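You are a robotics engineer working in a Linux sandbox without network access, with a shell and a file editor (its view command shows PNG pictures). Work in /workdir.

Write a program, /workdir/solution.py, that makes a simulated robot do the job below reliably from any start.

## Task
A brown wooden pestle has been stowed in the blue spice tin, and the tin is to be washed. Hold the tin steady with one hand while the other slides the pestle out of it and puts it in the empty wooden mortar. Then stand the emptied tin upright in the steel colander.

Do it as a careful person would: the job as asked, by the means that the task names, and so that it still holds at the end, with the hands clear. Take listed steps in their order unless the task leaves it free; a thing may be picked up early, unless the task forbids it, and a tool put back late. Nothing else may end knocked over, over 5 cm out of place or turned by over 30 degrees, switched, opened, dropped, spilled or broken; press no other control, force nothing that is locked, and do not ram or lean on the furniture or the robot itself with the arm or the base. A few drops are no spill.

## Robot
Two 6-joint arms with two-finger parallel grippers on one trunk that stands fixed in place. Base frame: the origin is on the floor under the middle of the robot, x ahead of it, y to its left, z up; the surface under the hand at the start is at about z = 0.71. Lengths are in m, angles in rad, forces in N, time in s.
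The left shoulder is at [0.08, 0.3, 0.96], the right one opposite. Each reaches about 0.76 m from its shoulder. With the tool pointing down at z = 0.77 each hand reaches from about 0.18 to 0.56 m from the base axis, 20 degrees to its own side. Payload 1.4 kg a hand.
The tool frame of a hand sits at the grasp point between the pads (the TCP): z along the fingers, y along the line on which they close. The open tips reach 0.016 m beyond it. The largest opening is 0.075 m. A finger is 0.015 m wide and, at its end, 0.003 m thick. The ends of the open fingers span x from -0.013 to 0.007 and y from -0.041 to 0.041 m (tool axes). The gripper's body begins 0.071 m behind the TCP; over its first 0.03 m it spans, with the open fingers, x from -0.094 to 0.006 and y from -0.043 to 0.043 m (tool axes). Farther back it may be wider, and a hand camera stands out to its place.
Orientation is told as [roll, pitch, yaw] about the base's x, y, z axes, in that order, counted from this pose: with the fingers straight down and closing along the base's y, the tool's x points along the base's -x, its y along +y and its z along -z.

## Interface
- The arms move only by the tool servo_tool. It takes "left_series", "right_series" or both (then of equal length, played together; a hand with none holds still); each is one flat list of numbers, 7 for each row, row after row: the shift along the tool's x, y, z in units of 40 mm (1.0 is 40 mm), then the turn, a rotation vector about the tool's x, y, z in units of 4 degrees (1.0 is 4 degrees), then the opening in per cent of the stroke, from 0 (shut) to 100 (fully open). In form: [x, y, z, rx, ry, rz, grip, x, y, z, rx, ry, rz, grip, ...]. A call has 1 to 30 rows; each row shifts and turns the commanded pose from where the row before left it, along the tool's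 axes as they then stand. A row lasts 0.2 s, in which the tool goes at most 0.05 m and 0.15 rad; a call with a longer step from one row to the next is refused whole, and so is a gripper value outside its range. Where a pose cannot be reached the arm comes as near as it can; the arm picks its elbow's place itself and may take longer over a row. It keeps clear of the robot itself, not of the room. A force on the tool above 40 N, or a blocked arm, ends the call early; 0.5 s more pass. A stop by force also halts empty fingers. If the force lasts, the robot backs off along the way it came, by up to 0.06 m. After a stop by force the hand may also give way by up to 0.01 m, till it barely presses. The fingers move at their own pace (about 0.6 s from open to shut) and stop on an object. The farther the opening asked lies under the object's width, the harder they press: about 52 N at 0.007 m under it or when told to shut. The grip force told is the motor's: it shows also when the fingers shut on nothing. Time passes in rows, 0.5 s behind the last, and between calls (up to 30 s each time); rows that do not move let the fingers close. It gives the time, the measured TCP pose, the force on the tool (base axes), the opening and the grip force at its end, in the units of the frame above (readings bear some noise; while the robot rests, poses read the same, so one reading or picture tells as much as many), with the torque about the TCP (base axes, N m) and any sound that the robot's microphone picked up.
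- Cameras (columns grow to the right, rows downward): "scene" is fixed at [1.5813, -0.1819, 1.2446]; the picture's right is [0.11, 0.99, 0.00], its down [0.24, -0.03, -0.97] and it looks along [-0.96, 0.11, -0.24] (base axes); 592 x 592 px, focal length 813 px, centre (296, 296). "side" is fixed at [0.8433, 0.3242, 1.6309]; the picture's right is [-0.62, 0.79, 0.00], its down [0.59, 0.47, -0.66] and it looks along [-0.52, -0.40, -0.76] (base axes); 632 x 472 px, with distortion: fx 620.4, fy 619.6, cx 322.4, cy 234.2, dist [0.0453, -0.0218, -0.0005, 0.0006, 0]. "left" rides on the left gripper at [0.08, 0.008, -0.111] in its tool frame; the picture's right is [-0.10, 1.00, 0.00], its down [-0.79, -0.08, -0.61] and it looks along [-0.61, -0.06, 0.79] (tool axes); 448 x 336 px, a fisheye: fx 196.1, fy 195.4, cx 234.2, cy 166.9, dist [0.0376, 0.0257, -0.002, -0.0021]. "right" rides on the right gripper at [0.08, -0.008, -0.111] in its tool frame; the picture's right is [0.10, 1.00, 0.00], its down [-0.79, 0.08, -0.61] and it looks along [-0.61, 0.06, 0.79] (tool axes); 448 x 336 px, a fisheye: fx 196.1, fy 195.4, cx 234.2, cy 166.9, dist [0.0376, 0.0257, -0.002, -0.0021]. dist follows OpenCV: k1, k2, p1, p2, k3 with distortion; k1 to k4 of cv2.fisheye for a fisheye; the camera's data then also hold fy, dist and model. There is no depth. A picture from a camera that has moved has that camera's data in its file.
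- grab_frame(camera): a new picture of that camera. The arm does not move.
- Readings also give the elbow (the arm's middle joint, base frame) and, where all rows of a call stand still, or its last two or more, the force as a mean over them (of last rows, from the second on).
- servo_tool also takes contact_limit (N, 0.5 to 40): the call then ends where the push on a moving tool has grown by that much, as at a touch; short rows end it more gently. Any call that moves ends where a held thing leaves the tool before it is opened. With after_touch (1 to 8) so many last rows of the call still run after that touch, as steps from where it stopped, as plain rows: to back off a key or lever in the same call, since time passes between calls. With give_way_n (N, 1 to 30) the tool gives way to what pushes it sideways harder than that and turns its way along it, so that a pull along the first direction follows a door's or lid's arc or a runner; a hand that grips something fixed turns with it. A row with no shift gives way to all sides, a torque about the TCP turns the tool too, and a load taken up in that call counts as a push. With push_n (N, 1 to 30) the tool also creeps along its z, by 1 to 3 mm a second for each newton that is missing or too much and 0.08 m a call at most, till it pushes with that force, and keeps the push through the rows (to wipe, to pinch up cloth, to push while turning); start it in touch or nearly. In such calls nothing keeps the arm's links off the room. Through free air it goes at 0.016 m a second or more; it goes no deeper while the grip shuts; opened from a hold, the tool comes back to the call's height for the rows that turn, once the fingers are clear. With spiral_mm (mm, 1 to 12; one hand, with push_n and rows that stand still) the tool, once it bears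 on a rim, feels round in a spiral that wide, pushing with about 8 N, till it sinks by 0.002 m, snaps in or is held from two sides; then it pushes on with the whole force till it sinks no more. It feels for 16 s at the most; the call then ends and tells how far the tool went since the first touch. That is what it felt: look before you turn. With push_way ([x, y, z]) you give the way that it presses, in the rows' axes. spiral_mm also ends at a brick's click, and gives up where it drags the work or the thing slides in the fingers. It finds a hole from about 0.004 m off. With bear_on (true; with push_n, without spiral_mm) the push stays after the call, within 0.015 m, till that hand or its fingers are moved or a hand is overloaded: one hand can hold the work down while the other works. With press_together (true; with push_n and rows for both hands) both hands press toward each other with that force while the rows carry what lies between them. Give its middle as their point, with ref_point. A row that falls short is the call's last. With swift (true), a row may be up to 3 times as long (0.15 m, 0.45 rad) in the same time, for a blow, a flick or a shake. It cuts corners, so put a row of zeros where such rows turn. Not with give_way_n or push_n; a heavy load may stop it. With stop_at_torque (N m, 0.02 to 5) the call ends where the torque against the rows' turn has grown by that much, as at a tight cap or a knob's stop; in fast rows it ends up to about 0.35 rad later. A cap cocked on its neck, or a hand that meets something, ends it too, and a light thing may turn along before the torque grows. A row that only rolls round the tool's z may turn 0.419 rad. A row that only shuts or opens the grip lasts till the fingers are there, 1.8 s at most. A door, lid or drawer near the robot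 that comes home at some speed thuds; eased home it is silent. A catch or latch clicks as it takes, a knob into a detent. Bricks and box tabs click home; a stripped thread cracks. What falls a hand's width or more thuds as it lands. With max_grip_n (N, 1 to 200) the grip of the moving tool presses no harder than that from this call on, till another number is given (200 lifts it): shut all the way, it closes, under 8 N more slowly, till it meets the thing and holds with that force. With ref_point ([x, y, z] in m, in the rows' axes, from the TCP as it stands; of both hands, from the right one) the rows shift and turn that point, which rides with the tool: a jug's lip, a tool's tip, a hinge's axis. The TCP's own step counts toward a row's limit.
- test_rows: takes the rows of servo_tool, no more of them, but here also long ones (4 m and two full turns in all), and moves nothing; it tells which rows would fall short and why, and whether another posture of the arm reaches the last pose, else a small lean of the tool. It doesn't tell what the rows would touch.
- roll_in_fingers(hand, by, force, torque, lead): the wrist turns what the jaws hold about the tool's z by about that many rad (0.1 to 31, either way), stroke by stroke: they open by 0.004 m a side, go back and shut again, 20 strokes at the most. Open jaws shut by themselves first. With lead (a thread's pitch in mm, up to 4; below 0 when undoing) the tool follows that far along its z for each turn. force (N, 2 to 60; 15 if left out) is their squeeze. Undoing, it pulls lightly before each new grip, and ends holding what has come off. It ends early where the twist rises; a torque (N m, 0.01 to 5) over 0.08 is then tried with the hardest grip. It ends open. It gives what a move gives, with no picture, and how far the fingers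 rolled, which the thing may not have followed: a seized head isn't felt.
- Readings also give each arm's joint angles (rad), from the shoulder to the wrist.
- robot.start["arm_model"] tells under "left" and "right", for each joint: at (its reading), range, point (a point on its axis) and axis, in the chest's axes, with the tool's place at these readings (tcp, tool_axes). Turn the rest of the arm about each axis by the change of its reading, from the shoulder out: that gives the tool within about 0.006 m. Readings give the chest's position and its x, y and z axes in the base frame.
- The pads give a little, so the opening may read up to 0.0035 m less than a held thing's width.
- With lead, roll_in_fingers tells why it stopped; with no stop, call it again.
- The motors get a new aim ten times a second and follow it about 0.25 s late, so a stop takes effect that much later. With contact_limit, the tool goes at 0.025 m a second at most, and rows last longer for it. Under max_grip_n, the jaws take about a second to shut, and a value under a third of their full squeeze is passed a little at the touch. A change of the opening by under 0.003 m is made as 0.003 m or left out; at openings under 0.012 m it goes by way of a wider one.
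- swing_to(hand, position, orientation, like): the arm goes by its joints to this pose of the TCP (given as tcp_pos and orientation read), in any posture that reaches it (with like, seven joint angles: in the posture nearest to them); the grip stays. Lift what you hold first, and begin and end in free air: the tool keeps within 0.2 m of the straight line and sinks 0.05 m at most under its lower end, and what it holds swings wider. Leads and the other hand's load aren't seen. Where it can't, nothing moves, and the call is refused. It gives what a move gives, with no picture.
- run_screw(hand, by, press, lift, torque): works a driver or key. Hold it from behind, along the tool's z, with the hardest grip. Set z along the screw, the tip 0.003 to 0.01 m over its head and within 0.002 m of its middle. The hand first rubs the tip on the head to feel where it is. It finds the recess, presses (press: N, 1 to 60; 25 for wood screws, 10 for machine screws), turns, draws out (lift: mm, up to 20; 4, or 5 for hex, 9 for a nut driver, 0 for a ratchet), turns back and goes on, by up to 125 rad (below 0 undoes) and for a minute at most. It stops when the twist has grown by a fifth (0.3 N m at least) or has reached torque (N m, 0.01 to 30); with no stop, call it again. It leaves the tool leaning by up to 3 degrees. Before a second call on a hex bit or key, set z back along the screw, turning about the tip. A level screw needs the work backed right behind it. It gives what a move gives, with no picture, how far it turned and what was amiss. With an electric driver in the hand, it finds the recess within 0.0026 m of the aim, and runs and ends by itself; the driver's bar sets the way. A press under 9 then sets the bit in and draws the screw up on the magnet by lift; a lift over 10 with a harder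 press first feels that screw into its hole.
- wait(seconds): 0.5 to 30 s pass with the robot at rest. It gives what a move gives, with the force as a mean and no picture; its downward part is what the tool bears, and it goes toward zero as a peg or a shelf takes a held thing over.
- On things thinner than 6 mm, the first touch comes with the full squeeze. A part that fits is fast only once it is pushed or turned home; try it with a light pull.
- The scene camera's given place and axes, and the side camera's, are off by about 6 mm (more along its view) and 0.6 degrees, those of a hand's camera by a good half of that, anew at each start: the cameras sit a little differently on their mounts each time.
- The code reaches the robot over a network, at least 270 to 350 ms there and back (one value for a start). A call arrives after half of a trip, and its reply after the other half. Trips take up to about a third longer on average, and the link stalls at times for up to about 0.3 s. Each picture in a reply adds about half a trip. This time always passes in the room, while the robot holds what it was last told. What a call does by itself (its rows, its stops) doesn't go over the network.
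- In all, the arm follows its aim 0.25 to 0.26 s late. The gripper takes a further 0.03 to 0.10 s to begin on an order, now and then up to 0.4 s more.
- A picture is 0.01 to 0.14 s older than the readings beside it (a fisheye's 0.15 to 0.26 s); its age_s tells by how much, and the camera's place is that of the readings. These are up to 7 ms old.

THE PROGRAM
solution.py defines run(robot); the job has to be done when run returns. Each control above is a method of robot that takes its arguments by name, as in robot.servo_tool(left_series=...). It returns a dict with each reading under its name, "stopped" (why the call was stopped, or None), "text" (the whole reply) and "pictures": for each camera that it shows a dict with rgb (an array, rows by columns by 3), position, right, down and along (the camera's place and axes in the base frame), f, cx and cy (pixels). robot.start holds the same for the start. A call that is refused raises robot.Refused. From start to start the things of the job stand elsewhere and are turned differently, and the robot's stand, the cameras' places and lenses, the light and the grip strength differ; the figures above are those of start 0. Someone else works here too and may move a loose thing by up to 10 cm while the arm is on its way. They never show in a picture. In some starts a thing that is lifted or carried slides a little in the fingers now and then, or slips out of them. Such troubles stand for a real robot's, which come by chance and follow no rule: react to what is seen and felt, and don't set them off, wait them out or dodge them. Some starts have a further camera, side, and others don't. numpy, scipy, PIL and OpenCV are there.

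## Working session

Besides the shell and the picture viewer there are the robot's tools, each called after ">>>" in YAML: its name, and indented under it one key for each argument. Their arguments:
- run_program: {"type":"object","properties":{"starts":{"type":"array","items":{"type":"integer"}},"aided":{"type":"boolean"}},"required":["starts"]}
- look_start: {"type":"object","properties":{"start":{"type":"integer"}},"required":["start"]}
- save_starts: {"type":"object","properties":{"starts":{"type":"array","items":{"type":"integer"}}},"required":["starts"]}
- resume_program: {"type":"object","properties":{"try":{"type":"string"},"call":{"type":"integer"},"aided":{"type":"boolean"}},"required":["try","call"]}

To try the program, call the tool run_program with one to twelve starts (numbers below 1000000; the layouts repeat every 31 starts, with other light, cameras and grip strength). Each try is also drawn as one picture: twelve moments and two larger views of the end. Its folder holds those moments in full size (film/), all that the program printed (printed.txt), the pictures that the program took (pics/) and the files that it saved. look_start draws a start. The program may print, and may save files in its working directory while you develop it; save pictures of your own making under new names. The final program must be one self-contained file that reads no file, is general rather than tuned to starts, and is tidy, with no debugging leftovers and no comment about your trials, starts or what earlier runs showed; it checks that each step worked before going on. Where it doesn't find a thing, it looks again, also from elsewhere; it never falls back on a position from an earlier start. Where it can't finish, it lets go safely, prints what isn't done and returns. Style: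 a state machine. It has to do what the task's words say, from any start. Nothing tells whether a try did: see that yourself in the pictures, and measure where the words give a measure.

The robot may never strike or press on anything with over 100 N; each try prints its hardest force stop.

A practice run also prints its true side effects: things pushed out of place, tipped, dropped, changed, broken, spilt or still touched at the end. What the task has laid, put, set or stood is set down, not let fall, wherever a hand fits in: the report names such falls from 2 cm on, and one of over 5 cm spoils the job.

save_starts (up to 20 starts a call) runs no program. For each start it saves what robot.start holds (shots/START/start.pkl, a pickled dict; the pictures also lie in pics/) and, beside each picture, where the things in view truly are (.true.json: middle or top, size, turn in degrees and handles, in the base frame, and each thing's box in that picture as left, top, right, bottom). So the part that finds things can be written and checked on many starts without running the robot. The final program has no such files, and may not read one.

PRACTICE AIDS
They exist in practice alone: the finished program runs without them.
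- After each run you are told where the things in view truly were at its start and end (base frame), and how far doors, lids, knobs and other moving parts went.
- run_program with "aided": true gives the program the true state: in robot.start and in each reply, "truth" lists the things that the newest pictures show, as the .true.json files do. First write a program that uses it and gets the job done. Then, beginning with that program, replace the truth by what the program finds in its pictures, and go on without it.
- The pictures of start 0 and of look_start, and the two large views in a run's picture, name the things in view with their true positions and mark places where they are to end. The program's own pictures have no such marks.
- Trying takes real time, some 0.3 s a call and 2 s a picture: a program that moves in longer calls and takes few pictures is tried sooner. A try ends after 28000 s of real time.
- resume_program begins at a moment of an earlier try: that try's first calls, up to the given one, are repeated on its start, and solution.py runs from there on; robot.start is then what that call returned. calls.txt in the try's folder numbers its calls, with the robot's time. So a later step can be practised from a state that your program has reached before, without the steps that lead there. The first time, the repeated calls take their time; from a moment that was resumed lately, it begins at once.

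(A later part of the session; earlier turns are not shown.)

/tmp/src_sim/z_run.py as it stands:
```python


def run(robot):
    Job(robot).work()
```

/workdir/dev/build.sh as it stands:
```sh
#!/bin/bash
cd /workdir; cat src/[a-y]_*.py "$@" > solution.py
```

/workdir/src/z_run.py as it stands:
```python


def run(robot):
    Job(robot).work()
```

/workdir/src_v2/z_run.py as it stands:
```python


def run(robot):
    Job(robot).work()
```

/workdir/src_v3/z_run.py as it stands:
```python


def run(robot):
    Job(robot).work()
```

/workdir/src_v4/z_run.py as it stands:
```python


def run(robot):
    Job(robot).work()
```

```bash
cd /workdir; bash dev/build.sh src/z_run.py; wc solution.py; awk 'length>120' solution.py | wc -l; python -m pyflakes solution.py 2>&1 | head; sed -n 1,420p solution.py
```

```text
 1611  8987 76596 solution.py
0
python3.13: No module named pyflakes
"""Takes the pestle out of the spice tin, puts it in the mortar and stands the tin in the colander.

The outlines of the four things are fitted to all pictures at once, together with the true poses of the hands and the
cameras (Scene). Grips, places and ways are chosen by reach and clearance (Planner). A state machine (Job) does the
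steps, checks each of them by sight and by the fingers' width, and looks afresh after any setback.
"""
from functools import cache
from itertools import combinations

import cv2
import numpy as np
from scipy.sparse.csgraph import dijkstra
from scipy.spatial.distance import cdist
from scipy.spatial.transform import Rotation

TABLE = 0.71  # the height of the table's top
OPEN = 0.075  # the fingers' largest opening
UP = np.array([0.0, 0.0, 1.0])
HANDS = ("left", "right")


# ---------------------------------------------------------------- geometry

def unit(v):
    return v / (np.linalg.norm(v, axis=-1, keepdims=True) + 1e-12)


def ramp(x, zero, one):
    return np.clip((x - zero) / (one - zero), 0.0, 1.0)


def turn(vector):
    return Rotation.from_rotvec(vector).as_matrix()


def turn_of(matrix):
    return Rotation.from_matrix(matrix).as_rotvec()


def heading(v):
    return np.degrees(np.arctan2(v[1], v[0]))


def level(azimuth):
    return np.array([np.cos(np.radians(azimuth)), np.sin(np.radians(azimuth)), 0.0])


def pointing(azimuth, pitch):
    """Tool axes with the fingers along an azimuth, pitched down, closing level (degrees)."""
    z = level(azimuth) * np.cos(np.radians(pitch)) - UP * np.sin(np.radians(pitch))
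    y = level(azimuth + 90)
    return np.column_stack([np.cross(y, z), y, z])


def leaning(azimuth, tilt):
    """The axes of a thing whose top leans that far toward the azimuth (degrees)."""
    return turn(np.radians(tilt) * level(azimuth + 90))


def along(corners, step):
    """Evenly spaced points on a polyline."""
    corners = np.asarray(corners, float)
    way = np.r_[0, np.cumsum(np.linalg.norm(np.diff(corners, axis=0), axis=1))]
    at = np.linspace(0, way[-1], max(2, int(way[-1] / step) + 1))
    return np.column_stack([np.interp(at, way, c) for c in corners.T])


def ring(radius, height, start=0.0, end=2 * np.pi, count=72):
    a = np.linspace(start, end, count, endpoint=False) + (end - start) / count / 2
    return np.column_stack([radius * np.cos(a), radius * np.sin(a), np.full(count, height)])


class Pose:
    """A place p and axes R in the base frame."""

    def __init__(self, p, R=np.eye(3)):
        self.p, self.R = np.array(p, float), np.array(R, float)

    def out(self, local):
        return self.p + np.asarray(local) @ self.R.T

    def into(self, points):
        return (np.asarray(points) - self.p) @ self.R

    def then(self, other):
        return Pose(self.out(other.p), self.R @ other.R)

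    def inverse(self):
        return Pose(-self.p @ self.R, self.R.T)

    def shifted(self, shift):
        return Pose(self.p + shift, self.R)

    def toward(self, other, part):
        return Pose(self.p + part * (other.p - self.p), turn(part * turn_of(other.R @ self.R.T)) @ self.R)

    @property
    def axis(self):
        return self.R[:, 2]

    @property
    def tilt(self):
        return np.degrees(np.arccos(np.clip(self.R[2, 2], -1, 1)))


class Body(Pose):
    """A pose to be fitted, with how far it may lie from its first guess (m and degrees)."""

    def __init__(self, pose, shift, angle):
        super().__init__(pose.p, pose.R)
        self.guess = Pose(pose.p, pose.R)
        self.spread = np.r_[np.broadcast_to(shift, 3), np.radians(np.broadcast_to(angle, 3))] + 1e-5


# ---------------------------------------------------------------- colours
# A colour is (log brightness, log red/green, log blue/green).

def colours(rgb):
    logs = np.log(rgb + 8.0)
    return np.log(rgb.mean(-1) + 8.0), logs[..., 0] - logs[..., 1], logs[..., 2] - logs[..., 1]


def blue(c):
    return ramp(c[2], 0.03, 0.18) * ramp(c[1] + c[2], 0.08, 0.24) * ramp(c[1], 0.5, 0.35)


def brown(c):
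    return ramp(c[1], 0.42, 0.60) * ramp(c[2], -0.15, -0.35)


def grey(c):
    return ramp(abs(c[1] - 0.04), 0.26, 0.14) * ramp(abs(c[2] + 0.02), 0.30, 0.16)


def blue_edge(inner, outer):
    return blue(inner) * ramp(inner[2] - outer[2] + 0.5 * np.minimum(inner[1] - outer[1], 0.2), 0.04, 0.2)


def brown_edge(inner, outer):
    return ramp(inner[1], 0.35, 0.55) * ramp(inner[1] - outer[1], 0.04, 0.22)


def hollow_edge(inner, outer):
    return ramp(inner[1], 0.25, 0.42) * ramp(outer[0] - inner[0], 0.08, 0.35)


def steel_edge(inner, outer):
    warmer = (outer[1] - outer[2]) - (inner[1] - inner[2])
    return grey(inner) * np.maximum(ramp(abs(warmer), 0.12, 0.45), 0.5 * ramp(inner[0] - outer[0], 0.2, 0.6))


def dark_edge(inner, outer):
    return grey(inner) * ramp(outer[0] - inner[0], 0.15, 0.5)


def any_edge(inner, outer):
    return ramp(sum(abs(a - b) for a, b in zip(inner, outer)), 0.25, 0.7)


def finger_edge(inner, outer):
    warmer = (outer[1] - outer[2]) - (inner[1] - inner[2])
    dark = grey(inner) * ramp(inner[0], 5.0, 4.7)
    return dark * np.maximum(ramp(warmer, 0.1, 0.4), ramp(outer[0] - inner[0], 0.2, 0.6))


# ---------------------------------------------------------------- things
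# Things are turned about their own z, with the foot at the origin. For an eye in these axes, outlines() gives
# curves as (points, a point on the inner side, edge test) and patches() gives (points, colour, weight).
# `wall` is the middle line (radius, height) of the solid part, which reaches `thick` to both sides of it.
# What is in a vessel rests on its `floor`, leans by about one of its `tilts` and shows through its `window`.
# A hand comes to a thing with its fingers `opening` apart, and goes on till the TCP is `bite` beyond its middle line.

def silhouette(profile, eye, step):
    """Points on the outline that an eye sees of a shape with this profile (radius, height)."""
    points = np.vstack([ring(r, h) for r, h in profile])
    ahead = unit(points.mean(0) - eye)
    across = unit(np.cross(ahead, [0.3, 0.2, 0.93]))
    rays = points - eye
    flat = np.column_stack([rays @ across, rays @ np.cross(ahead, across)]) / np.maximum(rays @ ahead, 1e-3)[:, None]
    hull = cv2.convexHull((1000 * flat).astype(np.float32), returnPoints=False).ravel()
    return along(points[np.r_[hull, hull[0]]], step)


class Thing:
    """Something that rests on the table, sits in a vessel or is carried."""
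    rests = (0,)  # the tilts at which it can rest on the table

    def __init__(self, *vessels):
        self.vessels = vessels  # those that it fits into
        self.base = None  # the vessel or the hand that it goes with
        self.local = None  # its pose in the axes of that base
        self.holder = None  # the hand that grips it
        self.stirred = True  # whether it may have been pushed since the last look
        self.seen = 0.0  # the share of its outline that the last look confirmed
        self.witnesses = 0  # how many cameras had a part in that

    @property
    def pose(self):
        return self.base.pose.then(self.local) if self.base else self.local

    @pose.setter
    def pose(self, pose):
        self.local = self.base.pose.inverse().then(pose) if self.base else Pose(pose.p, pose.R)

    @property
    def carried(self):
        return self.base is not None and (self.base is self.holder or self.base.carried)

    @property
    def standing(self):
        return self.base is None and self.local.tilt < 10

    @property
    def lying(self):
        return self.base is None and self.local.tilt > 20

    def put(self, pose, base=None):
        """Notes that the thing is now at about this pose and goes with that base."""
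        self.base, self.stirred = base, True
        self.pose = pose

    def release(self):
        """Notes that no hand holds the thing any more. In a vessel it sinks to the floor."""
        pose, self.holder = self.pose, None
        vessel = next((vessel for vessel in self.vessels if vessel.contains(self)), None)
        if vessel:
            pose = Pose([*pose.p[:2], vessel.pose.p[2] + vessel.floor + self.radius * np.hypot(*pose.axis[:2])], pose.R)
        self.put(pose, vessel)

    def body(self):
        """The pose for a fit, with how far the thing may have shifted and turned since the last look."""
        if self.carried:
            return Body(self.pose, 0.008, 4.0)
        if self.standing:
            return Body(self.pose, np.multiply((1, 1, 0), 0.03 if self.stirred else 0.003), 0.0)
        shift, angle = (np.array([0.006, 0.006, 0.002]), 4.0) if self.stirred else (np.full(3, 0.001), 0.3)
        if self.base and self.pose.tilt < 12 and abs(self.local.p[2] - self.base.floor) < 0.02:
            on_floor = Pose([*self.local.p[:2], self.base.floor], self.local.R)
            return Body(self.base.pose.then(on_floor), shift * (1, 1, 0), angle)
        return Body(self.pose, shift, angle)

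    def contains(self, thing):
        """Whether the thing's foot is in this vessel, with its top uppermost."""
        foot = self.pose.into(thing.pose.p)
        inside = np.hypot(foot[0], foot[1]) < self.radius and -0.01 < foot[2] < self.height + 0.01
        return inside and thing.pose.tilt < 75

    def hides(self, points, eye):
        """Which points lie in this vessel where the eye does not see them through its window."""
        points, eye = self.pose.into(points), self.pose.into(eye)
        inside = (np.hypot(points[..., 0], points[..., 1]) < self.radius) & (points[..., 2] < self.height + 0.01)
        part = (self.height - points[..., 2]) / np.maximum(eye[2] - points[..., 2], 1e-3)
        crossing = points + part[..., None] * (eye - points)
        return inside & (np.hypot(crossing[..., 0], crossing[..., 1]) >= self.window)

    @property
    def middle(self):
        return self.pose.out([0, 0, self.height / 2])

    def off_axis(self, points):
        """How far the points lie from the thing's middle line."""
        local = self.pose.into(points)
        return np.linalg.norm(local - np.clip(local[..., 2:], 0.0, self.height) * UP, axis=-1)

    def balls(self):
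        """Small balls (x, y, z, r) all round the thing, in its own axes."""
        return np.vstack([np.column_stack([ring(self.radius, h, count=10), np.full(10, 0.003)])
                          for h in np.linspace(0, self.height, 8)])

    def gap(self, balls):
        """The least distance between these balls and the thing."""
        local = self.pose.into(balls[:, :3])
        flat = np.column_stack([np.hypot(local[:, 0], local[:, 1]), local[:, 2]])[:, None] - self.wall[:-1]
        edges = np.diff(self.wall, axis=0)
        part = np.clip((flat * edges).sum(-1) / (edges ** 2).sum(-1), 0, 1)
        return (np.linalg.norm(flat - part[..., None] * edges, axis=-1).min(1) - balls[:, 3]).min() - self.thick


class Tin(Thing):
    name, radius, height, label = "tin", 0.036, 0.16, 0.14
    floor, tilts, window, rests = 0.004, (0,), 0.0, (0, 90)
    opening, bite = OPEN, -0.004
    wall, thick = np.array([(0, 0), (radius, 0), (radius, height)]), 0.0

    def outlines(self, eye):
        facing = np.arctan2(eye[1], eye[0])
        half = np.arccos(min(0.99, self.radius / np.hypot(eye[0], eye[1])))
        middle = np.array([0, 0, self.label / 2])
        curves = []
        for a in (facing - half, facing + half):
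            x, y = self.radius * np.cos(a), self.radius * np.sin(a)
            curves.append((along([(x, y, 0.008), (x, y, self.label - 0.005)], 0.004), middle, blue_edge))
        for h in (0.003, self.label):
            arc = ring(self.radius, h, facing - 0.85 * half, facing + 0.85 * half, 18)
            curves.append((arc, arc * [1, 1, 0] + middle, blue_edge))
        if eye[2] > self.height + np.hypot(eye[0], eye[1]):
            curves.append((ring(self.radius - 0.001, self.height, count=48), self.height * UP, dark_edge))
        return curves

    def patches(self, eye):
        facing = np.arctan2(eye[1], eye[0])
        front = np.vstack([ring(self.radius, h, facing - 1.0, facing + 1.0, 4) for h in np.linspace(0.015, 0.125, 6)])
        return [(front, blue, 1.0), (silhouette([(0.055, -0.02), (0.055, 0.16)], eye, 0.025), blue, -0.8)]


class Pestle(Thing):
    name, radius, height = "pestle", 0.020, 0.224
    opening, bite, rests = 0.065, 0.005, (90,)
    profile = [(0.009, 0.0), (0.017, 0.007), (0.021, 0.02), (0.022, 0.108), (0.020, 0.219), (0.014, 0.224)]
    waist = (0.108, 0.15, 0.219), (1.0, 0.89, 1.0)  # heights, and the share of that profile's radius there
    wall, thick = np.array([(0, 0.02), (0, height - 0.02)]), 0.022

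    def body(self):
        """Too little of it shows in the tin to tell its tilt, but it leans only where its top is near the wall."""
        if not (isinstance(self.base, Tin) and self.base.standing):
            return super().body()
        top = self.local.out(self.height * UP)
        R = leaning(heading(top), 11 * ramp(np.hypot(top[0], top[1]), 0.01, 0.028))
        local = Pose([*(top - self.height * R[:, 2])[:2], self.base.floor], R)
        return Body(self.base.pose.then(local), np.multiply((1, 1, 0), 0.012 if self.stirred else 0.002), 0.0)

    def outlines(self, eye):
        points = silhouette(self.profile, eye, 0.004)
        points[:, :2] *= np.interp(points[:, 2:], *self.waist)
        return [(points, points * [0, 0, 0.9] + [0, 0, 0.011], brown_edge)]

    def patches(self, eye):
        inside = silhouette([(0.008, 0.012), (0.008, self.height - 0.012)], eye, 0.02)
        around = silhouette([(0.038, -0.012), (0.036, self.height + 0.012)], eye, 0.02)
        return [(inside, brown, 1.0), (around, brown, -1.0)]


class Mortar(Thing):
    name, radius, height, mouth = "mortar", 0.078, 0.103, 0.061
    floor, tilts, window = 0.027, (30, 48), 0.0
    profile = [(0.052, 0.0), (0.061, 0.012), (0.068, 0.035), (0.073, 0.065), (0.077, 0.092), (0.074, 0.100)]
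    wall, thick = np.array([(0, 0.018), (0.05, 0.018), (0.062, 0.045), (0.069, 0.094)]), 0.009

    def outlines(self, eye):
        curves = [(silhouette(self.profile, eye, 0.008), np.array([0, 0, 0.05]), brown_edge)]
        if eye[2] > self.height + 0.2 * np.hypot(eye[0], eye[1]):
            curves.append((ring(self.mouth, 0.101, count=48), np.array([0, 0, 0.101]), hollow_edge))
        return curves

    def seat(self, azimuth):
        """How a pestle comes to rest that leans toward the azimuth: on the rim, with its foot at the far wall."""
        return Pose(self.pose.out(0.035 * UP - 0.05 * level(azimuth)), leaning(azimuth, 50))

    def patches(self, eye):
        inside = np.vstack([silhouette([(0.04, 0.01), (0.066, 0.092)], eye, 0.02), ring(0.03, 0.06, count=6)])
        return [(inside, brown, 1.0), (silhouette([(0.075, -0.015), (0.1, 0.115)], eye, 0.025), brown, -0.8)]


class Colander(Thing):
    """Its wall has a brim as wide as the handles, whichever way they point."""
    name, radius, height = "colander", 0.118, 0.120
    floor, tilts, window = 0.022, (0, 35, 55, 75), 0.108
    wall = np.array([(0, 0.022), (0.055, 0.022), (0.09, 0.05), (0.108, 0.085), (0.116, 0.119), (0.147, 0.122)])
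    thick = 0.003

    def outlines(self, eye):
        return [(ring(self.radius, self.height), np.array([0, 0, self.height]), steel_edge)]

    def patches(self, eye):
        inside = np.vstack([ring(0.1, self.height, count=24), ring(0.05, self.height, count=8)])
        return [(inside, grey, 1.0), (ring(0.14, self.height, count=32), grey, -1.0)]


class Mouth:
    """The bare band round the tin's open end, in the tin's axes."""
    vessels = ()

    def outlines(self, eye):
        return [(ring(Tin.radius, Tin.height, count=40), np.array([0, 0, Tin.height - 0.01]), any_edge)]


class Fingers:
    """The edges of a hand's open fingers that its own camera sees, in the tool's axes."""
    vessels = ()
    inner = [(-0.001, 0.0375, 0.0145), (-0.007, 0.0375, 0.012), (-0.021, 0.0375, -0.004), (-0.039, 0.0385, -0.024)]
    outer = [(0.005, 0.0413, 0.012), (0.005, 0.0442, -0.005), (0.005, 0.0532, -0.030), (0.005, 0.0592, -0.045)]

    def outlines(self, eye):
        return [(along(np.multiply(edge, [1, side, 1]), 0.003), np.array([0.005, side * 0.040, -0.03]), finger_edge)
                for edge in (self.inner, self.outer) for side in (-1, 1)]


# ---------------------------------------------------------------- pictures

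class View:
    """A picture whose camera rides at `mount` on `body`."""

    def __init__(self, picture, body, mount):
        self.lens, self.body, self.mount = picture, body, mount
        self.screen, self.maps = None, {}
        self.rgb = cv2.GaussianBlur(picture["rgb"].astype(np.float32), (0, 0), 0.6)
        self.soft = cv2.GaussianBlur(self.rgb, (0, 0), 1.2)
        self.focal = picture["f"]

    @property
    def camera(self):
        return self.body.then(self.mount)

    def project(self, points):
        lens, q = self.lens, self.camera.into(points)
        k = lens.get("dist")
        if lens.get("model") == "fisheye":
            r = np.hypot(q[..., 0], q[..., 1]) + 1e-12
            a = np.minimum(np.arctan2(r, q[..., 2]), 1.6)
            scale = a * (1 + a ** 2 * np.polyval(k[::-1], a ** 2)) / r
            x, y = q[..., 0] * scale, q[..., 1] * scale
        else:
            x, y = (np.clip(q[..., i] / np.maximum(q[..., 2], 1e-3), -1.5, 1.5) for i in (0, 1))
            if k is not None:
                rr = x * x + y * y
                scale = 1 + rr * (k[0] + rr * (k[1] + rr * k[4]))
                x, y = (x * scale + 2 * k[2] * x * y + k[3] * (rr + 2 * x * x),
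                        y * scale + 2 * k[3] * x * y + k[2] * (rr + 2 * y * y))
        return np.stack([self.focal * x + lens["cx"], lens.get("fy", self.focal) * y + lens["cy"]], -1)
```

```bash
cd /workdir; sed -n 421,960p solution.py
```

```text
    def sample(self, image, pixels):
        flat = pixels.reshape(-1, pixels.shape[-2], 2).astype(np.float32)
        values = cv2.remap(image, flat[..., 0], flat[..., 1], cv2.INTER_LINEAR, borderMode=cv2.BORDER_REPLICATE)
        return values.reshape(pixels.shape[:-1] + image.shape[2:])

    def map(self, colour):
        if colour not in self.maps:
            self.maps[colour] = colour(colours(self.soft)).astype(np.float32)
        return self.maps[colour]

    def shows(self, points, pixels, vessels):
        """Which points lie in the picture and are hidden neither by the robot nor in these vessels."""
        rows, columns = self.rgb.shape[:2]
        seen = (pixels > 3).all(-1) & (pixels < [columns - 4, rows - 4]).all(-1)
        if self.lens.get("model") == "fisheye":
            seen &= np.hypot(pixels[..., 0] - self.lens["cx"], pixels[..., 1] - self.lens["cy"]) < 1.12 * self.focal
        if self.screen is not None:
            far = np.linalg.norm(points - self.camera.p, axis=-1)
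            spot = np.clip(pixels.astype(int), 0, [columns - 1, rows - 1])
            seen &= far < self.screen[spot[..., 1], spot[..., 0]]
        for vessel in vessels:
            seen &= ~vessel.hides(points, self.camera.p)
        return seen

    def hide_behind(self, balls):
        """Notes for each pixel how far off the nearest of these balls is."""
        self.screen = np.full(self.rgb.shape[:2], 9.0, np.float32)
        far = np.linalg.norm(balls[:, :3] - self.camera.p, axis=1)
        pixels = self.project(balls[:, :3])
        ahead = self.camera.into(balls[:, :3])[:, 2] > 0.02
        for i in np.argsort(-far):
            if ahead[i]:
                size = int(self.focal * balls[i, 3] / far[i]) + 3
                cv2.circle(self.screen, tuple(int(v) for v in pixels[i]), size, float(far[i]) - 0.05, -1)


class Sighting:
    """The outline of one shape, at one body, in one view. It may lie `slack` (m) from where it is expected."""

    def __init__(self, view, shape, body, slack):
        self.view, self.shape, self.body, self.slack = view, shape, body, slack
        self.scale = view.focal / np.linalg.norm(body.p - view.camera.p)  # pixels to the metre
        self.offset = np.zeros(2)
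        self.support, self.count = 0.0, 0

    def trace(self):
        """The visible outline as it is expected: own points, pixels, outward normals and edge tests."""
        view, parts = self.view, []
        for points, inner, test in self.shape.outlines(self.body.into(view.camera.p)):
            world = self.body.out(points)
            pixels = view.project(world)
            normals = unit(np.gradient(pixels, axis=0))[:, ::-1] * [1, -1]
            inward = view.project(self.body.out(points + 0.1 * (inner - points))) - pixels
            normals *= -np.sign((normals * inward).sum(1, keepdims=True))
            keep = view.shows(world, pixels + self.offset, self.shape.vessels)
            if keep.any():
                parts.append((points[keep], pixels[keep] + self.offset, normals[keep], test))
        return parts

    def slide(self, reach):
        """Slides the outline over the picture by up to `reach` pixels to where it fits best, and tells how well."""
        steps = np.arange(-int(reach / 2), int(reach / 2) + 1) * 2.0
        shifts = np.stack(np.meshgrid(steps, steps), -1).reshape(-1, 1, 2)
        score = np.zeros(len(shifts))
        for _, pixels, normals, test in self.trace():
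            inner, outer = (self.view.sample(self.view.soft, pixels + shifts + d * normals) for d in (-2.5, 2.5))
            score += test(colours(inner), colours(outer)).sum(1)
        score *= 1 - 0.15 * (shifts[:, 0] ** 2).sum(1) / reach ** 2
        self.offset = shifts[score.argmax(), 0] if score.max() > 0 else np.zeros(2)
        return score.max()

    def measure(self, reach):
        """Finds, across each point of the outline, the best edge within `reach` pixels."""
        way = np.arange(-reach - 3.5, reach + 3.6, 0.5)
        found = []
        for points, pixels, normals, test in self.trace():
            rgb = self.view.sample(self.view.rgb, pixels[:, None] + way[:, None] * normals[:, None])
            last = len(way) - 7

            def at(shift):
                return rgb[:, 7 + shift:last + shift]

            change = at(2) + at(1) - at(-1) - at(-2)
            slope = np.sqrt(((change - 0.6 * change.mean(-1, keepdims=True)) ** 2).sum(-1))
            match = test(colours((at(-3) + at(-5)) / 2), colours((at(3) + at(5)) / 2))
            peak = np.zeros_like(match)
            peak[:, 1:-1] = (slope[:, 1:-1] >= slope[:, :-2]) & (slope[:, 1:-1] > slope[:, 2:])
            match = match * peak * slope / (slope + 12)
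            best = np.clip((match * (1 - 0.4 * (way[7:last] / reach) ** 2)).argmax(1), 1, last - 9)
            each = np.arange(len(best))
            a, b, c = (slope[each, best + d] for d in (-1, 0, 1))
            across = way[7 + best] + 0.5 * np.clip((a - c) / np.minimum(2 * (a - 2 * b + c), -1e-6), -0.5, 0.5)
            found.append((points, pixels + across[:, None] * normals, normals, ramp(match[each, best], 0.1, 0.5)))
        self.offset = np.zeros(2)
        self.count = sum(len(part[0]) for part in found)
        if found:
            self.points, self.edges, self.normals, self.weights = map(np.concatenate, zip(*found))

    def misses(self, shift=0.0):
        """How many pixels the outline lies beside the edges found."""
        return ((self.view.project(self.body.out(self.points) + shift) - self.edges) * self.normals).sum(1)


def adjust(sightings, tolerance):
    """Moves the bodies of things and cameras so that the outlines meet their edges."""
    bodies = list({id(b): b for s in sightings for b in (s.body, s.view.body)}.values())
    slot = {id(b): np.arange(6 * i, 6 * i + 6) for i, b in enumerate(bodies)}
    firmness = np.concatenate([b.spread for b in bodies]) ** -2.0
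    for _ in range(4):
        normal = np.diag(firmness)
        pull = -firmness * np.concatenate([np.r_[b.p - b.guess.p, turn_of(b.R @ b.guess.R.T)] for b in bodies])
        for s in sightings:
            if not s.count:
                continue
            miss = s.misses()
            slope = np.column_stack([s.misses(d) - miss for d in 1e-5 * np.eye(3)]) / 1e-5
            world = s.body.out(s.points)
            rows = np.hstack([slope, np.cross(world - s.body.p, slope),
                              -slope, -np.cross(world - s.view.body.p, slope)])
            weight = s.weights / (1 + (miss / tolerance) ** 2) ** 2 / max(1.5, tolerance) ** 2
            both = np.r_[slot[id(s.body)], slot[id(s.view.body)]]
            normal[np.ix_(both, both)] += rows.T @ (weight[:, None] * rows)
            pull[both] -= rows.T @ (weight * miss)
        step = np.linalg.solve(normal, pull)
        for b in bodies:
            b.p, b.R = b.p + step[slot[id(b)][:3]], turn(step[slot[id(b)][3:]]) @ b.R


def fit(sightings):
    """Fits the sightings together and notes how many points of each outline lie on their edge."""
    for s in sightings:
        s.slide(np.clip(s.slack * s.scale + 1.5 * s.view.focal * s.view.body.spread[3:].max(), 4, 44))
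    coarse_to_fine = (0.008, 6, (40, 15, 6)), (0.008, 6, (6, 3)), (0, 6, (3,)), (0, 4, (2,)), (0, 3, (1.5,))
    for metres, pixels, tolerances in coarse_to_fine:
        for s in sightings:
            s.measure(int(np.clip(metres * s.scale, pixels, 14)))
        for tolerance in tolerances:
            adjust(sightings, tolerance)
    for s in sightings:
        s.support = (s.weights * (abs(s.misses()) < 1.5)).sum() if s.count else 0.0


def search(views, shape, spots, R=np.eye(3)):
    """How well the views show the shape's colours with its foot at each of the spots and its axes as R."""
    total, shown = np.zeros(len(spots)), np.zeros(len(spots))
    cells = np.floor(spots[:, :2] / 0.12) @ [1, 1000]
    for view in views:
        for cell in np.unique(cells):
            here = cells == cell
            score, share = 0.0, 1.0
            for points, colour, weight in shape.patches((view.camera.p - spots[here].mean(0)) @ R):
                world = spots[here, None] + points @ R.T
                pixels = view.project(world)
                seen = view.shows(world, pixels, shape.vessels)
                values = view.sample(view.map(colour), pixels)
                score = score + weight * (values * seen).sum(1) / np.maximum(seen.sum(1), 1)
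                share = np.minimum(share, seen.mean(1))
            total[here] += score * share
            shown[here] += share
    return total / (shown + 0.5)


# ---------------------------------------------------------------- the robot's shape

def balls_on(corners, radius):
    points = along(corners, 0.7 * radius)
    return np.column_stack([points, np.full(len(points), radius)])


@cache
def hand_balls(width):
    """Balls (x, y, z, r) that fill a hand, in the tool's axes."""
    fingers = []
    for z, back in zip((0.013, 0.005, -0.005, -0.017, -0.030, -0.043, -0.056),
                       (-0.007, -0.012, -0.019, -0.029, -0.040, -0.058, -0.085)):
        r = np.interp(z, [-0.056, -0.005, 0.013], [0.012, 0.005, 0.003])
        for side in (-1, 1):
            fingers.append(balls_on([(0.006 - r, side * (width / 2 + r), z), (back, side * (width / 2 + r), z)], r))
    palm = [balls_on([(x, -0.036, -0.072), (x, 0.036, -0.072)], 0.012) for x in np.linspace(-0.085, -0.003, 6)]
    motor = balls_on([(-0.044, 0, -0.1), (-0.044, 0, -0.18)], 0.031)
    wrist = balls_on([(-0.1, 0, -0.16), (-0.1, 0, -0.17)], 0.055)
    bracket = balls_on([(-0.014, 0, -0.118), (0.08, 0, -0.118)], 0.008)
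    camera = balls_on([(0.088, -0.007, -0.119), (0.088, 0.007, -0.119)], 0.016)
    return np.vstack([*fingers, *palm, motor, wrist, bracket, camera])


def placed(balls, pose):
    return np.column_stack([pose.out(balls[:, :3]), balls[:, 3]])


def apart(these, those):
    """The least distance between two sets of balls."""
    return (cdist(these[:, :3], those[:, :3]) - these[:, 3:] - those[:, 3]).min()


class Chain:
    """The joints of one arm."""

    def __init__(self, model, chest):
        self.used = used = [i for i, axis in enumerate(model["axis"]) if np.any(axis)]
        self.rest = np.array(model["at"])[used]
        self.limits = np.array(model["range"])[used]
        self.points = chest.out(np.array(model["point"])[used])
        self.axes = unit(np.array(model["axis"])[used] @ chest.R.T)
        self.tool = chest.then(Pose(model["tcp"], Rotation.from_matrix(np.transpose(model["tool_axes"])).as_matrix()))

    def forward(self, angles):
        """The tool's pose and each joint's point and axis."""
        moved, points, axes = Pose(np.zeros(3)), [], []
        for R, point, axis in zip(turn(self.axes * (angles - self.rest)[:, None]), self.points, self.axes):
            points.append(moved.out(point))
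            axes.append(moved.R @ axis)
            moved = moved.then(Pose(point - R @ point, R))
        return moved.then(self.tool), np.array(points), np.array(axes)

    def solve(self, goal, angles=None, margin=1.0):
        """Joint angles that reach the goal with the elbow bent and clear of the joints' ends, or None."""
        angles = self.rest.copy() if angles is None else angles.copy()
        lowest, highest = (self.limits + np.multiply(margin, (0.1, -0.1))).T
        for _ in range(25):
            tool, points, axes = self.forward(angles)
            miss = np.r_[goal.p - tool.p, 0.2 * turn_of(goal.R @ tool.R.T)]
            if np.linalg.norm(miss) < 1e-4:
                return angles if self.bend(points) > 0.02 * margin else None
            slope = np.vstack([np.cross(axes, tool.p - points).T, 0.2 * axes.T])
            step = np.linalg.solve(slope.T @ slope + 1e-4 * np.eye(len(angles)), slope.T @ miss)
            angles = np.clip(angles + step / max(1.0, 2 * abs(step).max()), lowest, highest)
        return None

    @staticmethod
    def bend(points):
        """The share by which the arm, with its joints at these points, is shorter than when stretched."""
        return 1 - np.linalg.norm(points[3] - points[1]) / np.linalg.norm(np.diff(points[1:4], axis=0), axis=1).sum()

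    def cramp(self, angles):
        """Grows quickly as a joint nears its end or the arm its full stretch."""
        to_end, bend = abs(self.limits - angles[:, None]).min(), self.bend(self.forward(angles)[1])
        return 3 * np.exp(-to_end / 0.1) + 2 * np.exp(-bend / 0.015)

    def balls(self, angles):
        return balls_on(self.forward(angles)[1][1:5], 0.04)


# ---------------------------------------------------------------- moving

class Trouble(Exception):
    """A step did not work."""


def row(step, opening):
    """A step in the tool's axes as a row of servo_tool."""
    return [*(step.p / 0.04), *(np.degrees(turn_of(step.R)) / 4), 100 * opening / OPEN]


def span(a, b):
    """How far two poses lie apart (m), a turn counting as a way."""
    return max(np.linalg.norm(b.p - a.p), 0.28 * np.linalg.norm(turn_of(b.R @ a.R.T)))


class Hand:
    """One arm: what it reads, where it truly is, and how it is moved."""
    PLAY = np.array([0.004, 0.012, 0.0045, 0.0045, 0.005, 0.0045])  # how far friction lets a joint trail its aim

    def __init__(self, robot, name):
        self.robot, self.name = robot, name
        chest = Pose(robot.start["chest position"], np.transpose(robot.start["chest axes"]))
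        self.chain = Chain(robot.start["arm_model"][name], chest)
        self.side = side = 1 if name == "left" else -1
        self.park = Pose(chest.out([0.30, side * 0.32, 0.09]), pointing(-side * 15, 65))
        self.error = Pose(np.zeros(3))  # the true pose against the read one, as last seen
        self.looks = []  # the joint angles and the error at each look
        self.trail = np.zeros(6)  # how far each joint now trails its aim
        self.opening = OPEN
        self.holds = self.mount = None
        self.last_grip, self.failed = None, []  # the grip taken last, and those that did not work
        self.read(robot.start)

    def read(self, reply):
        name = self.name
        axes = Rotation.from_euler("xyz", reply[name + "_orientation"]).as_matrix() @ np.diag([-1.0, 1.0, -1.0])
        self.reading = Pose(reply[name + "_tcp_pos"], axes)
        self.angles = np.array(reply[name + "_joint angles"])[self.chain.used]
        self.width = reply[name + "_grip_width"]
        self.shape = hand_balls(self.width)

    def true(self, reading):
        return Pose(reading.p + self.error.p, self.error.R @ reading.R)

    @property
    def pose(self):
        return self.true(self.reading)

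    @pose.setter
    def pose(self, seen):
        self.error = Pose(seen.p - self.reading.p, seen.R @ self.reading.R.T)
        self.looks = [*self.looks, (self.angles, self.error)]

    def body(self):
        """The pose for a fit, with the error that was seen in the most similar posture.
        The more the joints have turned since the last look, the less sure it is."""
        change = 1.0
        if self.looks:
            turned = np.array([abs(self.angles - angles).max() for angles, _ in self.looks])
            change = min(change, 2 * turned[-1])
            self.error = self.looks[-1 if turned[-1] < turned.min() + 0.2 else turned.argmin()][1]
        return Body(self.pose, 0.002 + 0.005 * change, 0.5 + 2.0 * change)

    def outward(self, point):
        """The heading from the shoulder to the point."""
        return heading(point - self.chain.points[0])

    def solve(self, pose, near=None, margin=1.0):
        return self.chain.solve(Pose(pose.p - self.error.p, self.error.R.T @ pose.R), near, margin)

    def balls(self, angles=None):
        pose = self.pose if angles is None else self.true(self.chain.forward(angles)[0])
        return np.vstack([self.chain.balls(self.angles if angles is None else angles), placed(self.shape, pose)])

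    def send(self, rows, **options):
        reply = self.robot.servo_tool(**{self.name + "_series": [float(v) for r in rows for v in r]}, **options)
        self.read(reply)
        return reply["stopped"] or next((text for key, text in reply.items() if "out of reach" in key), None)

    def grips(self, thing):
        """Whether the fingers stand as far apart as the thing is wide."""
        return -0.011 < self.width - 2 * thing.radius < 0.006 and self.opening == 0.0

    def grip(self, opening):
        self.opening = opening
        self.send([row(Pose(np.zeros(3)), opening)] * 3)

    def line(self, goals, pace):
        """Joint angles along straight lines through the goals, `pace` (m) apart."""
        path, last = [self.angles], self.pose
        for goal in goals:
            count = int(span(last, goal) / pace) + 1
            for i in range(count):
                path.append(self.solve(last.toward(goal, (i + 1) / count), path[-1], margin=0.0))
                if path[-1] is None:
                    raise Trouble(f"the {self.name} hand cannot reach {np.round(goal.p, 2)}")
            last = goal
        return path[1:]

    def follow(self, path, **options):
        """Runs along the joint angles, leading each joint by as much as it trails. Returns why it stopped, or None."""
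        moved, trail, rows = self.angles, self.trail, []
        aim = self.chain.forward(moved + trail)[0]
        for angles, after in zip(path, [*path[1:], path[-1]]):
            going = abs(after - moved) > 0.003
            trail = np.where(going, np.sign(after - moved) * self.PLAY, trail)
            moved = np.where(going, angles, moved)
            last, aim = aim, self.chain.forward(moved + trail)[0]
            poses = [last.toward(aim, part) for part in np.linspace(0, 1, int(span(last, aim) / 0.04) + 2)]
            rows += [row(a.inverse().then(b), self.opening) for a, b in zip(poses, poses[1:])]
        stopped = None
        while rows and not stopped:
            stopped, rows = self.send(rows[:30], **options), rows[30:]
        self.trail = trail * (not stopped)
        if not stopped and span(self.reading, self.chain.forward(path[-1])[0]) > 0.035:
            return "it did not get there"
        return stopped


# ---------------------------------------------------------------- the scene

def camera_pose(picture):
    axes = np.column_stack([picture["right"], picture["down"], picture["along"]])
    return Pose(picture["position"], Rotation.from_matrix(axes).as_matrix())


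def grid(middle, reach, step=0.01):
    x, y = np.meshgrid(*(np.arange(-int(r / step), int(r / step) + 1) * step for r in np.broadcast_to(reach, 2)))
    return middle + np.column_stack([x.ravel(), y.ravel(), np.zeros(x.size)])


def snapshot(objects):
    return [(each, dict(vars(each))) for each in objects]


def restore(saved):
    for each, fields in saved:
        vars(each).update(fields)


class Scene:
    """Where the things and the hands are, as the cameras show it."""
    WHOLE_TABLE = grid(np.array([0.57, 0.0, TABLE]), (0.33, 0.6))
    SURE, LIKELY, FOUND = 0.33, 0.24, 0.15  # shares of a thing's outline

    def __init__(self, robot, hands):
        self.robot, self.hands = robot, hands
        self.mortar, self.colander = Mortar(), Colander()
        self.tin = Tin(self.mortar, self.colander)
        self.pestle = Pestle(self.tin, self.mortar, self.colander)
        self.things = self.mortar, self.colander, self.tin, self.pestle
        pictures = robot.start["pictures"]
        self.fixed = {name: Body(camera_pose(pictures[name]), 0.006, 0.5) for name in pictures if name not in HANDS}
        for hand in hands:
            self.learn_mount(hand, pictures[hand.name])

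    @staticmethod
    def learn_mount(hand, picture):
        """Finds where the hand's camera sits from where it sees the open fingers."""
        origin = Pose(np.zeros(3))
        hand.mount = Body(hand.reading.inverse().then(camera_pose(picture)), 0.003, 0.4)
        fit([Sighting(View(picture, hand.mount, origin), Fingers(), Body(origin, 0, 0), 0.006)])

    def views(self, hands):
        """New pictures from the fixed cameras and from those of these hands."""
        cameras = [(name, body, Pose(np.zeros(3))) for name, body in self.fixed.items()]
        cameras += [(hand.name, hand.body(), hand.mount) for hand in hands]
        robot = np.vstack([hand.balls() for hand in self.hands])
        views = {}
        for name, body, mount in cameras:
            views[name] = View(self.robot.grab_frame(camera=name)["pictures"][name], body, mount)
            views[name].hide_behind(robot)
        return views

    def other(self, hand):
        return self.hands[1 - self.hands.index(hand)]

    def refine(self, views):
        """Fits the things and the hands to the views."""
        sightings = {}
        for thing in self.things:
            body, slack = thing.body(), 0.025 if thing.carried else 0.015
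            sightings[thing] = [Sighting(view, thing, body, slack) for view in views.values()]
        fit(sum(sightings.values(), []))
        for hand in self.hands:
            if hand.name in views:
                hand.pose = views[hand.name].body
        for thing, its in sightings.items():
            thing.pose, thing.stirred = its[0].body, False
            thing.seen = sum(s.support for s in its) / (sum(s.count for s in its) + 20)
            thing.witnesses = sum(s.support > 8 for s in its)

    def stir(self, thing):
        """Notes that the thing, and so whatever is in it, may have been pushed."""
        for each in self.things:
            each.stirred |= thing in (each, each.base)

    def settle(self, thing, views, guesses):
        """Tries guesses (pose, base) for a thing, and takes one only where the views bear it out clearly better.
        One camera alone cannot tell depth: it will only do for the first good guess in a vessel or a hand."""
        parts = [*self.things, *self.hands, *(view.body for view in views.values())]
        first = best = snapshot(parts)
        to_beat = max(self.LIKELY, 1.2 * thing.seen)
        for pose, base in guesses:
            thing.put(pose, base)
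            self.stir(thing)
            self.refine(views)
            if thing.seen > to_beat and (thing.witnesses > 1 or (base and best is first)):
                best, to_beat = snapshot(parts), 1.2 * thing.seen
            restore(first)
        restore(best)

    def guesses(self, thing, views):
        """Where the thing may be, in each vessel and on the table, at each likely tilt:
        of the poses that its colours suggest, the best one and the one whose outline fits best."""
        def outline_fit(pose):
            sightings = (Sighting(view, thing, Body(pose, 0, 0), 0.01) for view in views.values())
            return sum(s.slide(np.clip(s.slack * s.scale, 3, 20)) for s in sightings)

        kinds = [(vessel, grid(vessel.pose.out([0, 0, vessel.floor]), 0.7 * vessel.radius), tilt)
                 for vessel in thing.vessels for tilt in vessel.tilts]
        kinds += [(None, self.WHOLE_TABLE[::2 if tilt else 1], tilt) for tilt in thing.rests]
        for base, spots, tilt in kinds:
            found = {}
            for azimuth in range(0, 360 if tilt else 1, 20):
                R = leaning(azimuth, tilt)
                feet = spots + thing.radius * np.sin(np.radians(tilt)) * UP
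                scores = search(views.values(), thing, feet, R)
                if base:
                    scores *= base.off_axis(feet + thing.height / 2 * R[:, 2]) < 0.7 * base.radius
                if scores.max() > 0.15:
                    found[Pose(feet[scores.argmax()], R)] = scores.max()
            if found:
                for pose in dict.fromkeys([max(found, key=found.get), max(found, key=outline_fit)]):
                    yield pose, base

    def turn_mouth_right(self, views):
        """The tin's label looks the same either way round; the open end is the one with the bare band."""
        def support(pose):
            sightings = [Sighting(view, Mouth(), Body(pose, 0, 0), 0.0) for view in views.values()]
            for sighting in sightings:
                sighting.measure(2)
            return sum(sighting.weights.sum() for sighting in sightings if sighting.count)

        tin = self.tin
        tin.pose = max(tin.pose, tin.pose.then(Pose((tin.label + 0.003) * UP, leaning(0, 180))), key=support)

    def update(self, views):
        """Fits everything to the views, and follows a standing thing whose colours show that it was shifted."""
        self.refine(views)
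        for thing in self.things:
            if thing.standing and not thing.holder:
                spots = grid(thing.pose.p, 0.13)
                scores = search(views.values(), thing, spots)
                if scores.max() > max(0.2, scores[thing.off_axis(spots) < 0.012].max() + 0.05):
                    self.settle(thing, views, [(Pose(spots[scores.argmax()]), None)])

    def look(self, hand):
        """Brings the things and this hand up to date, also where its load has slid or swung in the fingers."""
        views, thing = self.views([hand]), hand.holds
        self.update(views)
        if thing and thing.carried:
            self.settle(thing, views, [(thing.pose.then(Pose(slid * UP)), hand) for slid in (-0.03, -0.06)])
            if thing.seen < self.LIKELY:
                swings = [Pose(np.zeros(3), leaning(0, angle)) for angle in (15, -15, 30, -30)]
                self.settle(thing, views, [(hand.pose.then(swing).then(thing.local), hand) for swing in swings])

    def survey(self):
        """Looks all over the table for whatever no hand holds. Returns the names of the things not found."""
        views = self.views(self.hands)
        if self.pestle.local is None:
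            for thing in (self.mortar, self.colander, self.tin):
                thing.put(Pose(self.WHOLE_TABLE[search(views.values(), thing, self.WHOLE_TABLE).argmax()]))
            self.pestle.put(self.tin.pose.shifted(self.tin.floor * UP), self.tin)
        self.refine(views)
        self.update(views)
        for thing in self.things:
            if (thing.seen < self.SURE or thing.lying) and not thing.holder:
                self.settle(thing, views, self.guesses(thing, views))
        if self.tin.pose.tilt > 20 and not self.tin.holder:
            self.turn_mouth_right(views)
        missing = [thing.name for thing in self.things if thing.seen < self.FOUND and not thing.holder]
        if not missing:
            self.fixed = {name: Body(body, 0.0005, 0.03) for name, body in self.fixed.items()}
        return missing

    def room(self, balls, ignoring=()):
        """The least distance between these balls and the table or a thing that is not carried."""
        gaps = [thing.gap(balls) for thing in self.things if not thing.carried and thing not in ignoring]
        return min((balls[:, 2] - balls[:, 3]).min() - TABLE, *gaps)


# ---------------------------------------------------------------- planning

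LIFT = 0.035  # how far a thing is lifted before its seat in the fingers is checked
TOPS = (210, 180, 240, 150, 270, 120, 300)  # headings of a lying thing's top, from the handiest to stand it up
```

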